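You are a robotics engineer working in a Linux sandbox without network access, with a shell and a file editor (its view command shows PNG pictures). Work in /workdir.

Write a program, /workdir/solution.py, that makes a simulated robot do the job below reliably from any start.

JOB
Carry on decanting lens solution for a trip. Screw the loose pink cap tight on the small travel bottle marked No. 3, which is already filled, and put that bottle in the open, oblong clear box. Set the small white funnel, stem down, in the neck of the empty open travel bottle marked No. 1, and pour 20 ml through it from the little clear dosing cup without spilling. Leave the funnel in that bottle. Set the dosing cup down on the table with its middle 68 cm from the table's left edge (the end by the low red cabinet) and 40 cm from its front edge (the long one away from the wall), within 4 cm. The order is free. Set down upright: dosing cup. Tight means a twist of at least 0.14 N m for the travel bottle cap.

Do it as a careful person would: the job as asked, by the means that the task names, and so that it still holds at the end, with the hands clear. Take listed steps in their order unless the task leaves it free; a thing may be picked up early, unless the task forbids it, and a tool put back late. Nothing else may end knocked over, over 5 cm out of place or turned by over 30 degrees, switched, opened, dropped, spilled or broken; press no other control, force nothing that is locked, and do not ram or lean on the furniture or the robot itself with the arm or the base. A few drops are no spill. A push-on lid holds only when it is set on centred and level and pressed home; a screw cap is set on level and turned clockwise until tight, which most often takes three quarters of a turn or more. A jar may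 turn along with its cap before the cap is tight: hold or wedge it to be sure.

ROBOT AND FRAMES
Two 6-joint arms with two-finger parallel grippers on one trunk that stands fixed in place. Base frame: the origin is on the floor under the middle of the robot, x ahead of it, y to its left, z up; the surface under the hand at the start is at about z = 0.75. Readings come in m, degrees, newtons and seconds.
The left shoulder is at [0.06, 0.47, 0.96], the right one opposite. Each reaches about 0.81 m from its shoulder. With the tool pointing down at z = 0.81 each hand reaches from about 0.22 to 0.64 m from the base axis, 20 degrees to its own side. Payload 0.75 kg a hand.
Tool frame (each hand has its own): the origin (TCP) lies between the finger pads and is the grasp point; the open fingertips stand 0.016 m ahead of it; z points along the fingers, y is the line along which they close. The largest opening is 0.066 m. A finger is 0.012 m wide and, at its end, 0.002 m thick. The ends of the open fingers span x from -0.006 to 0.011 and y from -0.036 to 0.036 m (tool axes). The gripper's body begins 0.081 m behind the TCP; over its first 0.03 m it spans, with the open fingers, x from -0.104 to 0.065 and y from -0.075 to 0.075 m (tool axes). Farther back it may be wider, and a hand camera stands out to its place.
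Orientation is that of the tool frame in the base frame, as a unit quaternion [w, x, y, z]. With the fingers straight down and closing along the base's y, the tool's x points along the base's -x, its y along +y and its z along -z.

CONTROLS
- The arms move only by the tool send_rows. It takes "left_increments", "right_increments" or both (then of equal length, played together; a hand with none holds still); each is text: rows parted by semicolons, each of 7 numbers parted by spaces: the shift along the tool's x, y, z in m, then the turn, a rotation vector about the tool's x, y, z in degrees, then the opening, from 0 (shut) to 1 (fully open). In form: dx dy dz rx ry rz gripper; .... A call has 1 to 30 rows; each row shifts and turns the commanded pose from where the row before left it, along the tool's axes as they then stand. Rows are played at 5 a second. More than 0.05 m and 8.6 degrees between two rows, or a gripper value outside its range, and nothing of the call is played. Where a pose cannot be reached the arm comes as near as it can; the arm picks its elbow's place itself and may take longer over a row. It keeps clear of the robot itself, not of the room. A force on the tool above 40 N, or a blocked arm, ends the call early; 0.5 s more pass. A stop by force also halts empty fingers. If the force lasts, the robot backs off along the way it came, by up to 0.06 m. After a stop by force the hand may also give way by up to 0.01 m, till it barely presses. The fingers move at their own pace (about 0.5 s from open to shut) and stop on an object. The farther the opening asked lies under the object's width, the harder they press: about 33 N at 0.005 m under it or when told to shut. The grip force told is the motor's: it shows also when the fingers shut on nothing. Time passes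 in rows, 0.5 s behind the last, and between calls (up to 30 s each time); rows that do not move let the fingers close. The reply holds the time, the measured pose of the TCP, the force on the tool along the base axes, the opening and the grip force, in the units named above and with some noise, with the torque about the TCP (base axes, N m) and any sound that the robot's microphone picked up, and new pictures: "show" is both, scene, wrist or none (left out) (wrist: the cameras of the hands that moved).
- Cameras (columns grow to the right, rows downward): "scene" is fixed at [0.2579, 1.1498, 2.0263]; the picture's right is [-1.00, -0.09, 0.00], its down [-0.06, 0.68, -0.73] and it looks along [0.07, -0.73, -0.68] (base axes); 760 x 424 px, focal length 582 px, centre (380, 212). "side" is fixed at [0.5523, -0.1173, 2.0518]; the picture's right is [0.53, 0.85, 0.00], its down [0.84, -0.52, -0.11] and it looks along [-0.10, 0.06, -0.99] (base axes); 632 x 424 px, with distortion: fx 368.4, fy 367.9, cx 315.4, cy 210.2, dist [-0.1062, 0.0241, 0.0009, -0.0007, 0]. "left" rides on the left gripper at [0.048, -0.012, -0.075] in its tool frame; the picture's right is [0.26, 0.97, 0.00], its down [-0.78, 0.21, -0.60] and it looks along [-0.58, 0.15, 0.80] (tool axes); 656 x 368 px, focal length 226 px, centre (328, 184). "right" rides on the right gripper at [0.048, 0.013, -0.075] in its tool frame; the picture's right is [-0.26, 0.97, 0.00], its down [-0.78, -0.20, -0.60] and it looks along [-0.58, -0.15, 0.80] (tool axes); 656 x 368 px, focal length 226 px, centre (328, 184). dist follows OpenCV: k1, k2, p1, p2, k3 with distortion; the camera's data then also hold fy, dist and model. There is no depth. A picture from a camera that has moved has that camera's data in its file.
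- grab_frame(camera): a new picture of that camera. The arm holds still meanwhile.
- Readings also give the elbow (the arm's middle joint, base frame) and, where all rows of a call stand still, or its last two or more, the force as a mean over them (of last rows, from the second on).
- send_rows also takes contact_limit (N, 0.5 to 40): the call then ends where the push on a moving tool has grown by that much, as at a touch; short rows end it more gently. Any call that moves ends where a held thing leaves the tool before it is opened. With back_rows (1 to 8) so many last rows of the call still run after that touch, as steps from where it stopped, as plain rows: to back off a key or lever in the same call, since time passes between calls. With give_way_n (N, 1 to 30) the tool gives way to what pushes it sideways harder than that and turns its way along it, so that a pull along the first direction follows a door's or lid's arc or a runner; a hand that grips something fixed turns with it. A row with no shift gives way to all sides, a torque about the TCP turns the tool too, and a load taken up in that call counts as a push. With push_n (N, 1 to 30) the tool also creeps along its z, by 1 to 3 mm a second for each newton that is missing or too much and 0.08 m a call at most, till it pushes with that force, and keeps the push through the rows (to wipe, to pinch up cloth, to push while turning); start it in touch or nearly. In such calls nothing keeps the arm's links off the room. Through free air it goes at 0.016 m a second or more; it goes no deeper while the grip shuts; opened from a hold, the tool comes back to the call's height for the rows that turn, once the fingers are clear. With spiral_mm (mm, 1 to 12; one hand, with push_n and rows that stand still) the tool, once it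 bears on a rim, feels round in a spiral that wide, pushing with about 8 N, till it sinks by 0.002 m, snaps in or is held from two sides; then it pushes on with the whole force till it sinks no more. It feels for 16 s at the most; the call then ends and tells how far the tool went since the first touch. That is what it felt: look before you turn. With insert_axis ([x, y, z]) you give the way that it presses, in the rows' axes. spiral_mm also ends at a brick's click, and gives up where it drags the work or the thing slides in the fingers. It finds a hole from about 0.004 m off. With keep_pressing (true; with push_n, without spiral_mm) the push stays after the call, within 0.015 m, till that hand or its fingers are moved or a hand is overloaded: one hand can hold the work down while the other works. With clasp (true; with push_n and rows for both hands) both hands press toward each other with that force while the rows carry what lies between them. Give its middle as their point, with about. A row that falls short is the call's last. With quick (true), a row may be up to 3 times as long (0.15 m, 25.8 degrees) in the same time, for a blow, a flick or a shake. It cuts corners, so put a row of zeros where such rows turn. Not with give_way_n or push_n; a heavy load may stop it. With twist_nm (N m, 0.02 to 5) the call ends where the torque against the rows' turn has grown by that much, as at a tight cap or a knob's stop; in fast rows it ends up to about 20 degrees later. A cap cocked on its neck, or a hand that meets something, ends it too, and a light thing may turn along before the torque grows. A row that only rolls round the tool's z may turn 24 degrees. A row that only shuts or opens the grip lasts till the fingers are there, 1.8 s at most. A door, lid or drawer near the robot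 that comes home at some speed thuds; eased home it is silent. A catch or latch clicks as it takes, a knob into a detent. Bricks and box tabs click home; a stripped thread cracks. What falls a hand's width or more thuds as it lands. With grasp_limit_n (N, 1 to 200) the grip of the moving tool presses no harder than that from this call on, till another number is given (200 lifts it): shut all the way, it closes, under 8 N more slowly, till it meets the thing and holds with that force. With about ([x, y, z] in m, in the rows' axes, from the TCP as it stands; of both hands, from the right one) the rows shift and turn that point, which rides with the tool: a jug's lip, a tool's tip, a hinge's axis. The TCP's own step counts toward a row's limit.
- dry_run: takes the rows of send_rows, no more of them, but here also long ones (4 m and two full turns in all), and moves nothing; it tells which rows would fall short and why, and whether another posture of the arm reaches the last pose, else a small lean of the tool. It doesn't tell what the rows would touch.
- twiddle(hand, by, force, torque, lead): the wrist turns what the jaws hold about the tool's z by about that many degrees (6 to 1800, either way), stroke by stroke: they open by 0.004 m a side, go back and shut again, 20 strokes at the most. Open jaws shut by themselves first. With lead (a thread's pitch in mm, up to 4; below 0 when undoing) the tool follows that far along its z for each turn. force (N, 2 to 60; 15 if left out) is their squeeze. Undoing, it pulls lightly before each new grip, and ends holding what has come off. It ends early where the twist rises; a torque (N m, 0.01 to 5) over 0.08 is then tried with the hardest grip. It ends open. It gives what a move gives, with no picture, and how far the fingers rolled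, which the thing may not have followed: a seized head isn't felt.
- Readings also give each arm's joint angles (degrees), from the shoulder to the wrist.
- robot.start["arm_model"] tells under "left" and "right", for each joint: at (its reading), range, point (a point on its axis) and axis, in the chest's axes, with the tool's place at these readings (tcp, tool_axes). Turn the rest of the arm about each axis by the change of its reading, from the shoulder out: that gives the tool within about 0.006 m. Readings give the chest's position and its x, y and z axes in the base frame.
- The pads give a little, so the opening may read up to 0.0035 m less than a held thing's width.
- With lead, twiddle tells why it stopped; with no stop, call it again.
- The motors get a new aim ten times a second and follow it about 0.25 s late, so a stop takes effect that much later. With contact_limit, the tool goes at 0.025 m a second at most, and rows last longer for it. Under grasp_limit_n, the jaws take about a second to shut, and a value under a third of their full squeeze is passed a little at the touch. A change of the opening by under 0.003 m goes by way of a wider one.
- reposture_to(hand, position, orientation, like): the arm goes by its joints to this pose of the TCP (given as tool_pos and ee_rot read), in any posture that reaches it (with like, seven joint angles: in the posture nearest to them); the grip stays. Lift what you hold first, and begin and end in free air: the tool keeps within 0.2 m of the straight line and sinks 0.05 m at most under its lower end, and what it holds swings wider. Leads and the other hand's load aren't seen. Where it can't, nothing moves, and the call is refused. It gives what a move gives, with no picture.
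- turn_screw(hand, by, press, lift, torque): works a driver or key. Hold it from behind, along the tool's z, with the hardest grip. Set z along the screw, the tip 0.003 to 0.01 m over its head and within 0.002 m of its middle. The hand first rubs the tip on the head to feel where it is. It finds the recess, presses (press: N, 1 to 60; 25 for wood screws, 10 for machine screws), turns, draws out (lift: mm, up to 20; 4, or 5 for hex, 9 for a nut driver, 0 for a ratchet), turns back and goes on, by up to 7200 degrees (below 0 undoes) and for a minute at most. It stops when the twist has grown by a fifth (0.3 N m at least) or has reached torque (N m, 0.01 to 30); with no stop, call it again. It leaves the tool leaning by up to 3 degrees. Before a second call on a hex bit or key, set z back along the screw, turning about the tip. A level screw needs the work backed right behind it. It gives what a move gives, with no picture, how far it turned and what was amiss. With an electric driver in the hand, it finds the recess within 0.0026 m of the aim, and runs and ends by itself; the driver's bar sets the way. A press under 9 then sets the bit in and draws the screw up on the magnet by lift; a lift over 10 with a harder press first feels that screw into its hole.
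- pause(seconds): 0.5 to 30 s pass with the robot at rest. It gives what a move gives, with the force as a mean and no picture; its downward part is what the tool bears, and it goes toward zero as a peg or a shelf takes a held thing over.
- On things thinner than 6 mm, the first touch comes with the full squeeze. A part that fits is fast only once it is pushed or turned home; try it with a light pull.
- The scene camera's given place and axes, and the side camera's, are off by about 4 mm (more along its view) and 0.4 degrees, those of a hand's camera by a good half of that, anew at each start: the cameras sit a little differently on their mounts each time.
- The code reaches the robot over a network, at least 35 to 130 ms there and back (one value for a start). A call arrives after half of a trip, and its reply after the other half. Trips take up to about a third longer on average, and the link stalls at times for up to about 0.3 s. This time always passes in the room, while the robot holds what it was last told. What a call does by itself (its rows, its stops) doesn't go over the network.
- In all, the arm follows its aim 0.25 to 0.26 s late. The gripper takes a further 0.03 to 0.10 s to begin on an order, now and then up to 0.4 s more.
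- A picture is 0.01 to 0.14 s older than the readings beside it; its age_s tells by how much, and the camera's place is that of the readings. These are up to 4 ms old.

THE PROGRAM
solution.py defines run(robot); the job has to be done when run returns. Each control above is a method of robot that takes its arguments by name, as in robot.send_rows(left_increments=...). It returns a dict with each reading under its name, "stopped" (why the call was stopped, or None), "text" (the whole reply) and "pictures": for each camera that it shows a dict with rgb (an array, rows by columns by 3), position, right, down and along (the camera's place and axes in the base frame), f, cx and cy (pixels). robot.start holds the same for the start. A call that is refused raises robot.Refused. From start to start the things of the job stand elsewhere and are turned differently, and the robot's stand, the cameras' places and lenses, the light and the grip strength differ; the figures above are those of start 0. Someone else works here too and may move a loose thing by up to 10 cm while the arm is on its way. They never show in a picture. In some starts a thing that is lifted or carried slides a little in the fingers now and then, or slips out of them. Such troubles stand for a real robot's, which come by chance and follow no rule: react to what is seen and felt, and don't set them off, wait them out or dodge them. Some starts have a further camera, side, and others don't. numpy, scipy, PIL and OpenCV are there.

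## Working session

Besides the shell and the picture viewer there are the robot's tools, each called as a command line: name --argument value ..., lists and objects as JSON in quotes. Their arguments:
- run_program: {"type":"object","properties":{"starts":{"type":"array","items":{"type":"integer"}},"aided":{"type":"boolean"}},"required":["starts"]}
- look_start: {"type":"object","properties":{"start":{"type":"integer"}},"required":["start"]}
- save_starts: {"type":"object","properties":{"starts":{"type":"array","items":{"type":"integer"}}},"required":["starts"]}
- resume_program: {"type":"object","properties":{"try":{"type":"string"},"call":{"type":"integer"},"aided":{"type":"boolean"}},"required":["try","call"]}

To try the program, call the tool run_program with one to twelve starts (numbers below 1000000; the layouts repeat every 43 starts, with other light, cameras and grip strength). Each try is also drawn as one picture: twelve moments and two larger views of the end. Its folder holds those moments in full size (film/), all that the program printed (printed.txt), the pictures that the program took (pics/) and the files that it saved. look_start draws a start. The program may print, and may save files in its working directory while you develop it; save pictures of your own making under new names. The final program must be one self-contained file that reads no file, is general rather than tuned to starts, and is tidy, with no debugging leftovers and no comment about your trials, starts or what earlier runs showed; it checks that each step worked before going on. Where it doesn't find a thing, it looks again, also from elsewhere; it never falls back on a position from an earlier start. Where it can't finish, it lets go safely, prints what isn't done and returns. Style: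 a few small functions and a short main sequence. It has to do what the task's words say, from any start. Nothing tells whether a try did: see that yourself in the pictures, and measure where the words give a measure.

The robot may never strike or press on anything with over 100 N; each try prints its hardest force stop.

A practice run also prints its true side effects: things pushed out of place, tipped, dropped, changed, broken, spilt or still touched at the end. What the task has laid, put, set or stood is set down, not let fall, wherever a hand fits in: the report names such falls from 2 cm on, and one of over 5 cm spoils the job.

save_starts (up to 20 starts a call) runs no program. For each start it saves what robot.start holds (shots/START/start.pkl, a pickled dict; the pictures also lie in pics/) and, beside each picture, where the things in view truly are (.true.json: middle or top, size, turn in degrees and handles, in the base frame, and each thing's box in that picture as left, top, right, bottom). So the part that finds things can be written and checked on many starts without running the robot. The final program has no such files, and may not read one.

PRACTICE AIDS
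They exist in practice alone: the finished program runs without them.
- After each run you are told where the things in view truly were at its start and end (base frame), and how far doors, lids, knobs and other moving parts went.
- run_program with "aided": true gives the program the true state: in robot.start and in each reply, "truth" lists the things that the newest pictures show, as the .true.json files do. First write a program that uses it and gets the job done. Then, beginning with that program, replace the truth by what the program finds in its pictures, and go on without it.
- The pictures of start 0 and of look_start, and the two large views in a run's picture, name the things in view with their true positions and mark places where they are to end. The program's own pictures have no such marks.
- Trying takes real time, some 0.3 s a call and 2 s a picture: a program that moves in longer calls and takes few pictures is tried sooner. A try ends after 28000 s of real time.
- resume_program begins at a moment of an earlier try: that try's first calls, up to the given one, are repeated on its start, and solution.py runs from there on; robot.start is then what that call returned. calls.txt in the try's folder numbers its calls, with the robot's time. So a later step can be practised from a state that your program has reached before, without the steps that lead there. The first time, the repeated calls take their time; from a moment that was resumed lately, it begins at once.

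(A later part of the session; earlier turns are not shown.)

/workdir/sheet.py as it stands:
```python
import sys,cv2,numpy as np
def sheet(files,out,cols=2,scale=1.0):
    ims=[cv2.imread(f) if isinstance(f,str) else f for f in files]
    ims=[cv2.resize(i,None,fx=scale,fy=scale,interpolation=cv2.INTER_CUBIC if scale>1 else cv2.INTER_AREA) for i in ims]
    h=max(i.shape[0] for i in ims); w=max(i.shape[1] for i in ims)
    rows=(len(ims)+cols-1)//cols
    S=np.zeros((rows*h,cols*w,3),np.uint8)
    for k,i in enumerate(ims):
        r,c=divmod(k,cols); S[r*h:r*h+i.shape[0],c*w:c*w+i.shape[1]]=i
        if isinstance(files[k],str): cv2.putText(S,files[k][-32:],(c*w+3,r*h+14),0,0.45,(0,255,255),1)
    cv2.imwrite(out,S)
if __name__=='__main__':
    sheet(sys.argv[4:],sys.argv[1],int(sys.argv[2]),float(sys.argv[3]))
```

```bash
cd /workdir && ls -la . src exp && cat src/a_head.py src/b_arm.py
```

```text
.:
total 556500
drwxr-xr-x  9 agent agent      4096 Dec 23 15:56 .
drwxr-xr-x 22 root  root       4096 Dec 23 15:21 ..
-rw-r--r--  1 agent agent      1250 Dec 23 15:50 cal.py
-rw-r--r--  1 agent agent      3189 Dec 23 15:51 cal2.py
-rw-r--r--  1 agent agent      1133 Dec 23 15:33 crops.py
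-rw-r--r--  1 agent agent       441 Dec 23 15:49 dev.py
drwxr-xr-x  2 agent agent      4096 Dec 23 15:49 exp
-rw-r--r--  1 agent agent 284611850 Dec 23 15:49 obs.pkl
-rw-r--r--  1 agent agent 285120145 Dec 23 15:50 obs2.pkl
drwxr-xr-x  2 agent agent      4096 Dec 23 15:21 pics
-rw-r--r--  1 agent agent      1839 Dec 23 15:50 prof.py
drwxr-xr-x  7 agent agent      4096 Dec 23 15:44 runs
-rw-r--r--  1 agent agent       722 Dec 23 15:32 sheet.py
drwxr-xr-x 35 agent agent      4096 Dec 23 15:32 shots
-rw-r--r--  1 agent agent      7330 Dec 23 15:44 solution.py
drwxr-xr-x  2 agent agent      4096 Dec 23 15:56 src
drwxr-xr-x  3 agent agent      4096 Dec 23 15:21 start0
-rw-r--r--  1 agent agent       542 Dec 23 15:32 summ.py
-rw-r--r--  1 agent agent       622 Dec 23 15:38 t1.py
-rw-r--r--  1 agent agent       325 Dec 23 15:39 t2.py
-rw-r--r--  1 agent agent       633 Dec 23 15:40 t3.py
-rw-r--r--  1 agent agent       380 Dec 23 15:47 t4.py
-rw-r--r--  1 agent agent      1319 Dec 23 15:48 t5.py
-rw-r--r--  1 agent agent      1154 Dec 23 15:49 t6.py
-rw-r--r--  1 agent agent       782 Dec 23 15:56 t7.py
-rw-r--r--  1 agent agent      1329 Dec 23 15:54 tips.py
drwxr-xr-x  2 agent agent      4096 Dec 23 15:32 v
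-rw-r--r--  1 agent agent      1067 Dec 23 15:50 wood.py

exp:
total 40
drwxr-xr-x 2 agent agent 4096 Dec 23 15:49 .
drwxr-xr-x 9 agent agent 4096 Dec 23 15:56 ..
-rw-r--r-- 1 agent agent 2068 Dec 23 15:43 arm1.py
-rw-r--r-- 1 agent agent 1689 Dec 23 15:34 e1.py
-rw-r--r-- 1 agent agent 1500 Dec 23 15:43 e2.py
-rw-r--r-- 1 agent agent 4564 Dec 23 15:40 fit0.py
-rw-r--r-- 1 agent agent 3262 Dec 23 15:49 fit1.py
-rw-r--r-- 1 agent agent 1078 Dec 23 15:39 kin.py
-rw-r--r-- 1 agent agent 2684 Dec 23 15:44 lib0.py

src:
total 36
drwxr-xr-x 2 agent agent 4096 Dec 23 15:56 .
drwxr-xr-x 9 agent agent 4096 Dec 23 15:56 ..
-rw-r--r-- 1 agent agent 1049 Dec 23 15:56 a_head.py
-rw-r--r-- 1 agent agent 9394 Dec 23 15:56 b_arm.py
-rw-r--r-- 1 agent agent 8802 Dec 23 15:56 c_vision.py
"""Cap and pack the filled travel bottle, fill the empty one through the funnel, park the cup.

The wood has almost no blue in it, so clear, white and pink things stand out in the blue
channel, and their outlines are fitted there. Every sighting also calibrates the joint
readings, so that the hands go where the cameras see things. Lengths are in m, angles in degrees.
"""
from collections import namedtuple

import cv2
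import numpy as np
from scipy.ndimage import map_coordinates
from scipy.optimize import least_squares
from scipy.spatial.transform import Rotation

TABLE = 0.75
UP = np.array([0.0, 0.0, 1.0])
ORIGIN = np.zeros(3)

# Outlines of the round things as (radius, height), from the foot up.
CAP = np.array([(12.8, 0), (12.8, 21.4), (12.3, 22)]) / 1000
CUP = np.array([(15.5, 0), (20.4, 41)]) / 1000
FUNNEL = np.array([(4.9, 0), (6, 24.8), (24.5, 51), (25.3, 56)]) / 1000
BOTTLE = np.array([(15.7, 0), (16.7, 2), (16.7, 52.4), (15.7, 55.2), (9.3, 61), (9.3, 79)]) / 1000


class Trouble(Exception):
    """A step did not work out."""


# ---------------------------------------------------------------- geometry

def about_y(degrees):
    c, s = np.cos(np.radians(degrees)), np.sin(np.radians(degrees))
    return np.array([[c, 0, s], [0, 1, 0], [-s, 0, c]])


def about_z(degrees):
    c, s = np.cos(np.radians(degrees)), np.sin(np.radians(degrees))
    return np.array([[c, -s, 0], [s, c, 0], [0, 0, 1]])


def unit(v):
    return v / np.linalg.norm(v, axis=-1, keepdims=True)


def apart(a, b):
    """The level distance between two places."""
    return float(np.hypot(a[0] - b[0], a[1] - b[1]))


def angle(a, b):
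    return float(np.degrees(np.arccos(np.clip(unit(a) @ unit(b), -1, 1))))


def on_table(xy, height=0.0):
    return np.array([xy[0], xy[1], TABLE + height])


class Pose(namedtuple("Pose", "origin axes")):
    def place(self, local):
        return self.origin + np.asarray(local) @ self.axes.T

    def local(self, place):
        return (np.asarray(place) - self.origin) @ self.axes

    def then(self, other):
        return Pose(self.place(other.origin), self.axes @ other.axes)

    def to(self, other):
        """The other pose as seen from this one."""
        return Pose(self.local(other.origin), self.axes.T @ other.axes)


# ---------------------------------------------------------------- arms

UPPER_ARM, FOREARM, HAND = np.array([0.06, 0.0, 0.3]), 0.3, 0.1997
JOINT_LOW = np.array([-170, -100, 32, -170, -100, -172])
JOINT_HIGH = np.array([170, 67, 172, 170, 120, 172])
JOINT_SLACK = np.array([0.2, 1.4, 0.9, 0.4, 0.5, 0.4])  # taken up by friction where a joint reverses


def leaning(tilt, roll=0.0):
    """The vertical in the axes of a tool that leans outward from straight down and is rolled."""
    return (about_y(180 - tilt) @ about_z(roll))[2]


class Arm:
    """One arm. Its joints are heading, shoulder, elbow, forearm roll, wrist and tool roll."""

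    def __init__(self, robot, side, readings):
        self.robot, self.side, self.readings = robot, side, readings
        self.shoulder = np.array([0.06, 0.47 if side == "left" else -0.47, 0.96])
        self.offsets = np.zeros(6)  # true joint angles less their readings
        self.mount = np.zeros(3)  # the camera's true place less its given one, in tool axes
        self.aim = self.joints()
        self.direction = np.zeros(6)
        self.opening = 1.0
        self.synced = False

    def read(self, name):
        return self.readings[f"{self.side}_{name}"]

    def chain(self, q):
        fore = about_z(q[0]) @ about_y(q[1] + q[2])
        axes = fore @ about_z(q[3]) @ about_y(q[4]) @ about_z(q[5])
        elbow = self.shoulder + about_z(q[0]) @ about_y(q[1]) @ UPPER_ARM
        return Pose(elbow + FOREARM * fore[:, 2] + HAND * axes[:, 2], axes)

    def read_pose(self):
        axes = Rotation.from_quat(np.roll(self.read("ee_rot"), -1)).as_matrix()
        return Pose(np.array(self.read("tool_pos")), axes)

    def joints(self):
        """The joint readings, sharpened with the finer reading of the tool's place."""
        q = np.delete(self.read("joint angles"), 2) * ([-1, 1, 1, -1, 1, -1] if self.side == "left" else 1)
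        at = self.chain(q).origin
        slopes = np.array([self.chain(q + step).origin - at for step in np.eye(6)]).T
        return q + np.linalg.lstsq(slopes, self.read("tool_pos") - at, rcond=None)[0]

    def pose(self):
        """Where the tool truly is."""
        return self.chain(self.joints() + self.offsets)

    def posture(self, place, up, point=ORIGIN, roll=None):
        """Joint readings that bring a point of the tool to a place with its direction `up` vertical.

        With `roll` the last joint is set and the forearm levels the tool. Without it the forearm
        stays unrolled, which lets the wrist pass through straight. None if it is out of reach.
        """
        tilt = angle(up, -UP)
        q = np.zeros(6)
        q[0] = np.degrees(np.arctan2(*(place - self.shoulder)[1::-1]))
        q[5] = np.degrees(np.arctan2(up[1], -up[0])) if roll is None else roll
        axes = about_z(q[0]) @ about_y(180 - tilt) @ about_z(q[5])
        wrist = place - axes @ (point + HAND * UP) - self.shoulder
        span = min(np.linalg.norm(wrist), 0.595)
        bend = np.degrees(np.arccos(span / 0.606))
        q[1:3] = angle(wrist, UP) - bend - 11, 2 * bend + 11
        q[4] = 180 - tilt - q[1] - q[2]
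        free = [0, 1, 2, 4, 5] if roll is None else [0, 1, 2, 3, 4]

        def miss(q):
            tool = self.chain(q + self.offsets)
            return np.r_[tool.place(point) - place, 0.2 * (tool.axes @ up - UP)]

        for _ in range(12):
            error = miss(q)
            if np.linalg.norm(error) < 1e-5:
                return q if np.all((JOINT_LOW < q) & (q < JOINT_HIGH)) else None
            slopes = np.array([miss(q + 0.01 * np.eye(6)[j]) - error for j in free]).T / 0.01
            q[free] -= np.clip(np.linalg.lstsq(slopes, error, rcond=None)[0], -15, 15)
        return None

    def call(self, control, **arguments):
        reply = getattr(self.robot, control)(**arguments)
        self.readings.update(reply)
        if reply["stopped"] or "short" in reply["text"] or "push_n" in arguments or control == "twiddle":
            self.aim, self.direction, self.synced = self.joints(), np.zeros(6), False
        return reply

    def rows(self, steps, **options):
        """Play steps given as shift and turn in tool axes."""
        text = "; ".join(" ".join(f"{v:.6f}" for v in (*step, self.opening)) for step in steps)
        return self.call("send_rows", **{f"{self.side}_increments": text}, **options)

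    def sync(self):
        """Make the robot's own aim known again by naming it outright."""
        goal = self.aim * [1, 1, 1, abs(self.aim[3]) > 1.5, 1, 1]
        tool = self.chain(goal)
        like = np.insert(goal * ([-1, 1, 1, -1, 1, -1] if self.side == "left" else 1), 2, 0)
        self.call("reposture_to", hand=self.side, position=tool.origin.tolist(), like=like.tolist(),
                  orientation=np.roll(Rotation.from_matrix(tool.axes).as_quat(), 1).tolist())
        self.aim, self.synced = goal, True

    def follow(self, aims, speed):
        """Lead the aim through joint positions, starting and ending softly."""
        aims = np.array([self.aim, *aims])
        tools = [self.chain(q) for q in aims]
        lengths = [max(np.linalg.norm(a.origin - b.origin), 0.006 * np.abs(p - q).max(), 1e-6)
                   for a, b, p, q in zip(tools, tools[1:], aims, aims[1:])]
        marks = np.r_[0, np.cumsum(lengths)]
        for part in np.array_split(np.linspace(0, marks[-1], 201), 1 + int(marks[-1] / (3.4 * speed))):
            count = int(np.ceil(1.5 * (part[-1] - part[0]) / (0.2 * speed)))
            t = np.arange(1, count + 1) / count
            steps = []
            for mark in part[0] + (part[-1] - part[0]) * t * t * (3 - 2 * t):
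                q = np.array([np.interp(mark, marks, column) for column in aims.T])
                if abs(q[4]) < 2.5 and mark < marks[-1]:
                    q[4] = np.copysign(2.5, q[4])  # the robot's own solver sticks at a straight wrist
                step = self.chain(self.aim).to(self.chain(q))
                steps.append([*step.origin, *Rotation.from_matrix(step.axes).as_rotvec(degrees=True)])
                self.aim = q
            reply = self.rows(steps + [np.zeros(6)])
            if reply["stopped"] or "short" in reply["text"]:
                raise Trouble(f"the {self.side} arm was held up: {reply['stopped'] or 'out of reach'}")

    def glide(self, postures, speed=0.15):
        """Go through postures, taking up the slack of the joints that reverse."""
        now = self.joints()
        lag, aims = self.aim - now, []
        for goal in postures:
            heading = np.sign(goal - now) * (np.abs(goal - now) > 0.06)
            lag = lag + JOINT_SLACK / 2 * np.where(heading != 0, heading - self.direction, 0)
            self.direction = np.where(heading != 0, heading, self.direction)
            aims.append((goal + lag) * [1, 1, 1, goal[3] != 0, 1, 1])
            now = goal
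        self.follow(aims, speed)

    def go(self, place, up, point=ORIGIN, roll=None, speed=0.15, within=0.003):
        """Bring a point of the tool to a place along a straight line, and correct what is left."""
        tool = self.pose()
        start, start_up, start_roll = tool.place(point), tool.axes[2], self.aim[5]
        count = int(np.ceil(np.linalg.norm(place - start) / 0.03))
        goal = self.posture(place, up, point, roll)
        if goal is None:
            raise Trouble(f"the {self.side} arm cannot reach {np.round(place, 2)}")
        way = [self.posture(start + t * (place - start), unit(start_up + t * (up - start_up)), point,
                            None if roll is None else start_roll + t * (roll - start_roll))
               for t in np.arange(1, count) / count] if angle(up, start_up) < 5 else []
        self.glide([q for q in way if q is not None] + [goal], speed)
        for _ in range(8):
            if np.linalg.norm((self.pose().place(point) - place) * [1, 1, 0.6]) < within:
                break
            self.glide([goal], speed)

    def grip(self, width, force=None):
        """Open the fingers to a width, or shut them with a force."""
        self.opening = min(width / 0.066, 1.0)
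        self.rows([np.zeros(6)] * 3, **({"grasp_limit_n": force} if force else {}))
```

```bash
cd /workdir && cat src/c_vision.py && cat dev.py && cat t7.py
```

```text
# ---------------------------------------------------------------- pictures

EDGE_BLOOM = 0.4  # pixels by which blur widens a bright thing
FINGERTIPS = np.array([[0.0061, -0.033, 0.0160], [0.0061, 0.033, 0.0160]])

Fit = namedtuple("Fit", "foot axis score")


class View:
    """A picture with its camera and the maps that outlines are fitted to."""

    def __init__(self, picture, camera=None):
        axes = np.transpose([picture["right"], picture["down"], picture["along"]])
        self.camera = camera or Pose(np.array(picture["position"]), axes)
        self.focal = np.array([picture["f"], picture.get("fy", picture["f"])])
        self.centre = np.array([picture["cx"], picture["cy"]]) - 0.5
        self.dist = picture.get("dist", (0, 0))
        rgb = picture["rgb"].astype(np.float32)
        red, green, blue = cv2.split(cv2.GaussianBlur(rgb, (0, 0), 1.2))
        self.wood = (blue < 0.45 * red) & (green < 0.75 * red) & (green > 0.4 * red) & (red > 35)
        level = np.percentile(red[self.wood], 70) if self.wood.sum() > 500 else 150
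        self.rgb = rgb * np.float32(150 / level)
        dark = ((red - blue < 0.12 * level) & (red < 0.42 * level)).astype(np.uint8)
        dark = cv2.dilate(cv2.morphologyEx(dark, cv2.MORPH_OPEN, np.ones((7, 7))), np.ones((7, 7)))
        self.free = np.pad(1 - dark[2:-2, 2:-2], 2).astype(np.float32)  # not hidden by the robot
        self.shade = cv2.GaussianBlur(self.rgb[..., 2], (0, 0), 0.6)
        slope = np.dstack(np.gradient(np.log(cv2.GaussianBlur(self.shade, (0, 0), 0.7) + 15))[::-1])
        self.slope = slope * (self.free / np.sqrt((slope ** 2).sum(2) + 0.05 ** 2))[..., None]

    def stretch(self, x):
        r2 = (x * x).sum(-1, keepdims=True)
        return 1 + self.dist[0] * r2 + self.dist[1] * r2 * r2

    def project(self, places):
        x = self.camera.local(places)
        x = x[..., :2] / np.maximum(x[..., 2:], 1e-3)
        return x * self.stretch(x) * self.focal + self.centre

    def ray(self, pixels):
        seen = x = (np.asarray(pixels) - self.centre) / self.focal
        for _ in range(5):
            x = seen / self.stretch(x)
        return unit(np.concatenate([x, np.ones_like(x[..., :1])], -1) @ self.camera.axes.T)

    def at_height(self, pixels, z):
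        rays = self.ray(pixels)
        return self.camera.origin + rays * (z - self.camera.origin[2]) / rays[..., 2:]


def sample(image, pixels):
    return map_coordinates(image, np.moveaxis(pixels, -1, 0)[::-1], order=1, mode="nearest")


def silhouette(shape, eye):
    """Points and outward normals of a round shape's outline as seen from an eye, in its own axes."""
    sides = np.diff(shape, axis=0)
    slants = np.r_[-np.pi / 2, np.arctan2(-sides[:, 0], sides[:, 1]), np.pi / 2]
    parts, around = [], np.linspace(0, 2 * np.pi, 72, endpoint=False)
    for (r, z), low, high in zip(shape, slants, slants[1:]):
        slant = np.arctan((r - eye[0] * np.cos(around) - eye[1] * np.sin(around)) / (eye[2] - z + 1e-9))
        parts.append(np.stack(np.broadcast_arrays(r, z, around, slant), 1)[(low <= slant) & (slant <= high)])
    for corner, side, slant in zip(shape, sides, slants[1:]):
        count = 1 + int(np.linalg.norm(side) / 0.0015)
        r, z = (corner + side * (np.arange(count)[:, None] + 0.5) / count).T
        cosine = (r + np.tan(slant) * (z - eye[2])) / (np.hypot(*eye[:2]) + 1e-9)
        for sign in (1, -1):
            turn = np.arctan2(eye[1], eye[0]) + sign * np.arccos(np.clip(cosine, -1, 1))
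            parts.append(np.stack(np.broadcast_arrays(r, z, turn, slant), 1)[np.abs(cosine) < 1])
    r, z, turn, slant = np.vstack(parts).T
    points = np.c_[r * np.cos(turn), r * np.sin(turn), z]
    normals = np.c_[np.cos(slant) * np.cos(turn), np.cos(slant) * np.sin(turn), np.sin(slant)]
    levels = np.r_[shape[:, 1], np.linspace(0, shape[-1, 1], 30)]
    along = (levels - eye[2]) / (points[:, 2:] - eye[2] + 1e-9)
    passing = np.hypot(*(eye[i] + along * (points[:, i:i + 1] - eye[i]) for i in (0, 1)))
    outer = (passing - np.interp(levels, shape[:, 1], shape[:, 0])).min(1) > -2e-4
    return points[outer], normals[outer]


def outline(view, shape, foot, axis):
    """The outline of a thing in a view: places, pixels and the pixels' outward normals."""
    across = unit(np.cross(axis, [0.3, 0.9, 0.1]))
    body = Pose(foot, np.transpose([across, np.cross(axis, across), axis]))
    points, normals = silhouette(shape, body.local(view.camera.origin))
    places = body.place(points)
    pixels = view.project(places)
    keep = np.unique(np.round(pixels / 1.5), axis=0, return_index=True)[1]
    return places[keep], pixels[keep], unit((normals @ body.axes.T @ view.camera.axes)[keep, :2])


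def slide(view, shape, foot, axis, span):
    """Shift an outline across the view, at three distances, to where the edges suit it best."""
    fits = []
    sight = foot + axis * shape[:, 1].mean() - view.camera.origin
    for scale in (0.94, 1.0, 1.06):
        tried = foot + sight * (scale - 1)
        _, pixels, normals = outline(view, shape, tried, axis)
        pixel_size = scale * max(sight @ view.camera.axes[:, 2], 0.03) / view.focal[0]
        reach = 1 + int(span / pixel_size)
        inside = np.all((pixels > -reach) & (pixels < np.add(view.shade.shape[::-1], reach - 1)), axis=1)
        slope = np.pad(view.slope, ((2 * reach,) * 2, (2 * reach,) * 2, (0, 0)))
        votes = np.zeros((2 * reach + 1,) * 2)
        for (u, v), normal in zip(np.round(pixels[inside]).astype(int) + reach, normals[inside]):
            votes -= slope[v:v + 2 * reach + 1, u:u + 2 * reach + 1] @ normal
        shift = np.array(np.unravel_index(votes.argmax(), votes.shape)[::-1]) - reach
        fits.append(Fit(tried + view.camera.axes[:, :2] @ shift * pixel_size, axis, votes.max() / len(pixels)))
    return max(fits, key=lambda fit: fit.score)


def nearest_edges(view, pixels, normals, reach):
    """How far outward of each outline pixel the edge lies, and how clear it is (0 to 1)."""
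    steps = np.arange(-reach - 2, reach + 2.01, 0.25)
    shade = sample(view.shade, pixels[:, None] + steps[:, None] * normals[:, None])
    fall, steps = shade[:, :-6] - shade[:, 6:], steps[3:-3]
    clear = np.tanh(fall / (shade[:, 6:] + 15) / 0.6) * np.exp(-0.5 * (steps / reach) ** 2)
    clear *= (fall >= np.roll(fall, 1, 1)) & (fall >= np.roll(fall, -1, 1))
    return steps[clear.argmax(1)] - EDGE_BLOOM, np.clip(clear.max(1), 0, 1) * sample(view.free, pixels)


def snap(view, shape, foot, axis, lean):
    """Draw an outline onto the nearest edges; its axis may change by about `lean` degrees."""
    turned = np.zeros(3)
    stiffness = 2 / np.r_[[0.02] * 3, [np.radians(lean)] * 3]
    for reach in (4, 3, 2, 2, 1.5, 1.5):
        places, pixels, normals = outline(view, shape, foot, axis)
        gaps, clear = nearest_edges(view, pixels, normals, reach)
        middle = foot + axis * shape[:, 1].mean()
        nudges = [*np.eye(3), *(np.cross(e, places - middle) for e in np.eye(3))]
        slopes = np.array([((view.project(places + 1e-5 * n) - pixels) * normals).sum(1) for n in nudges]).T / 1e-5
        change = np.zeros(6)
        for _ in range(5):
            weights = np.sqrt(clear / (1 + ((gaps - slopes @ change) / (0.3 * reach)) ** 2))
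            change = np.linalg.lstsq(np.vstack([slopes * weights[:, None], np.diag(stiffness)]),
                                     np.r_[gaps * weights, stiffness * np.r_[ORIGIN, -turned]], rcond=None)[0]
        turned += change[3:]
        axis = Rotation.from_rotvec(change[3:]).apply(axis)
        foot = middle + change[:3] - axis * shape[:, 1].mean()
    seen = max(sample(view.free, pixels).sum(), 0.5 * len(pixels))
    return Fit(foot, axis, (clear * np.exp(-0.5 * (gaps - slopes @ change) ** 2)).sum() / seen)


def locate(view, shape, foot, axis=UP, span=0.02, lean=2.0):
    """Fit a thing that is within about `span` of where it is expected."""
    for width in (span, 0.004):
        foot = slide(view, shape, foot, axis, width).foot
    return snap(view, shape, foot, axis, lean)


def fingertip_pixels(pictures, side):
    """The inner corners of the open fingertips: they stay dark while the background changes."""
    red = np.max([picture["rgb"][..., 0] for picture in pictures], axis=0).astype(np.float32)
    red = red if side == "left" else red[:, ::-1]
    corners = []
    for corner, outward in (((234, 96), (1, -1)), ((382, 134), (-0.3, -1))):
        patch = cv2.resize(red[corner[1]:corner[1] + 40, corner[0]:corner[0] + 40], None, fx=4, fy=4)
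        dark = np.argwhere(patch < np.percentile(patch, [4, 60]).mean())[:, ::-1] / 4 - 0.375 + corner
        corners.append(dark[np.argmax(dark @ outward)])
    return np.array(corners) if side == "left" else np.array(corners)[::-1] * [-1, 1] + [red.shape[1] - 1, 0]


exec(open('/workdir/exp/lib0.py').read()); exec(open('/workdir/exp/kin.py').read())
from sheet import sheet
import glob,json
def load(run,start):
    d=f'/workdir/runs/{run:03d}_start{start}'
    L=pickle.load(open(d+'/log.pkl','rb'))
    for r in L:
        for c,p in r['pictures'].items(): p['rgb']=cv2.imdecode(p['rgb'],1)[...,::-1].copy()
    return L
exec(open('/workdir/exp/fit0.py').read())
exec(open('/workdir/exp/fit1.py').read())
import pickle
exec(''.join(open(f'src/{f}.py').read() for f in ('a_head','b_arm','c_vision')))
np.set_printoptions(precision=4,suppress=True)
P=[]
for s in range(33):
    st=pickle.load(open(f'shots/{s}/start.pkl','rb'))
    for h in ('left','right'):
        a=Arm(None,h,st); v=View(st['pictures'][h]); v.camera=a.read_pose().to(v.camera)
        m=np.array([1,1 if h=='left' else -1,1])
        d=v.ray(fingertip_pixels([st['pictures'][h]],h)); p=v.camera.origin+d*((np.array([-.033,.033])-v.camera.origin[1])/d[:,1])[:,None]
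        P.append(np.r_[(d*m)[::int(m[1])].ravel(),v.camera.origin*m, (v.camera.axes*m[:,None]*[m[1],1,1]).ravel()])
M=np.median(P,0); print(M)
C=M[6:9]
for d,y in zip(M[:6].reshape(2,3),(-.033,.033)):
    print(C+d*(y-C[1])/d[1], C+d*(0.016-C[2])/d[2])
```

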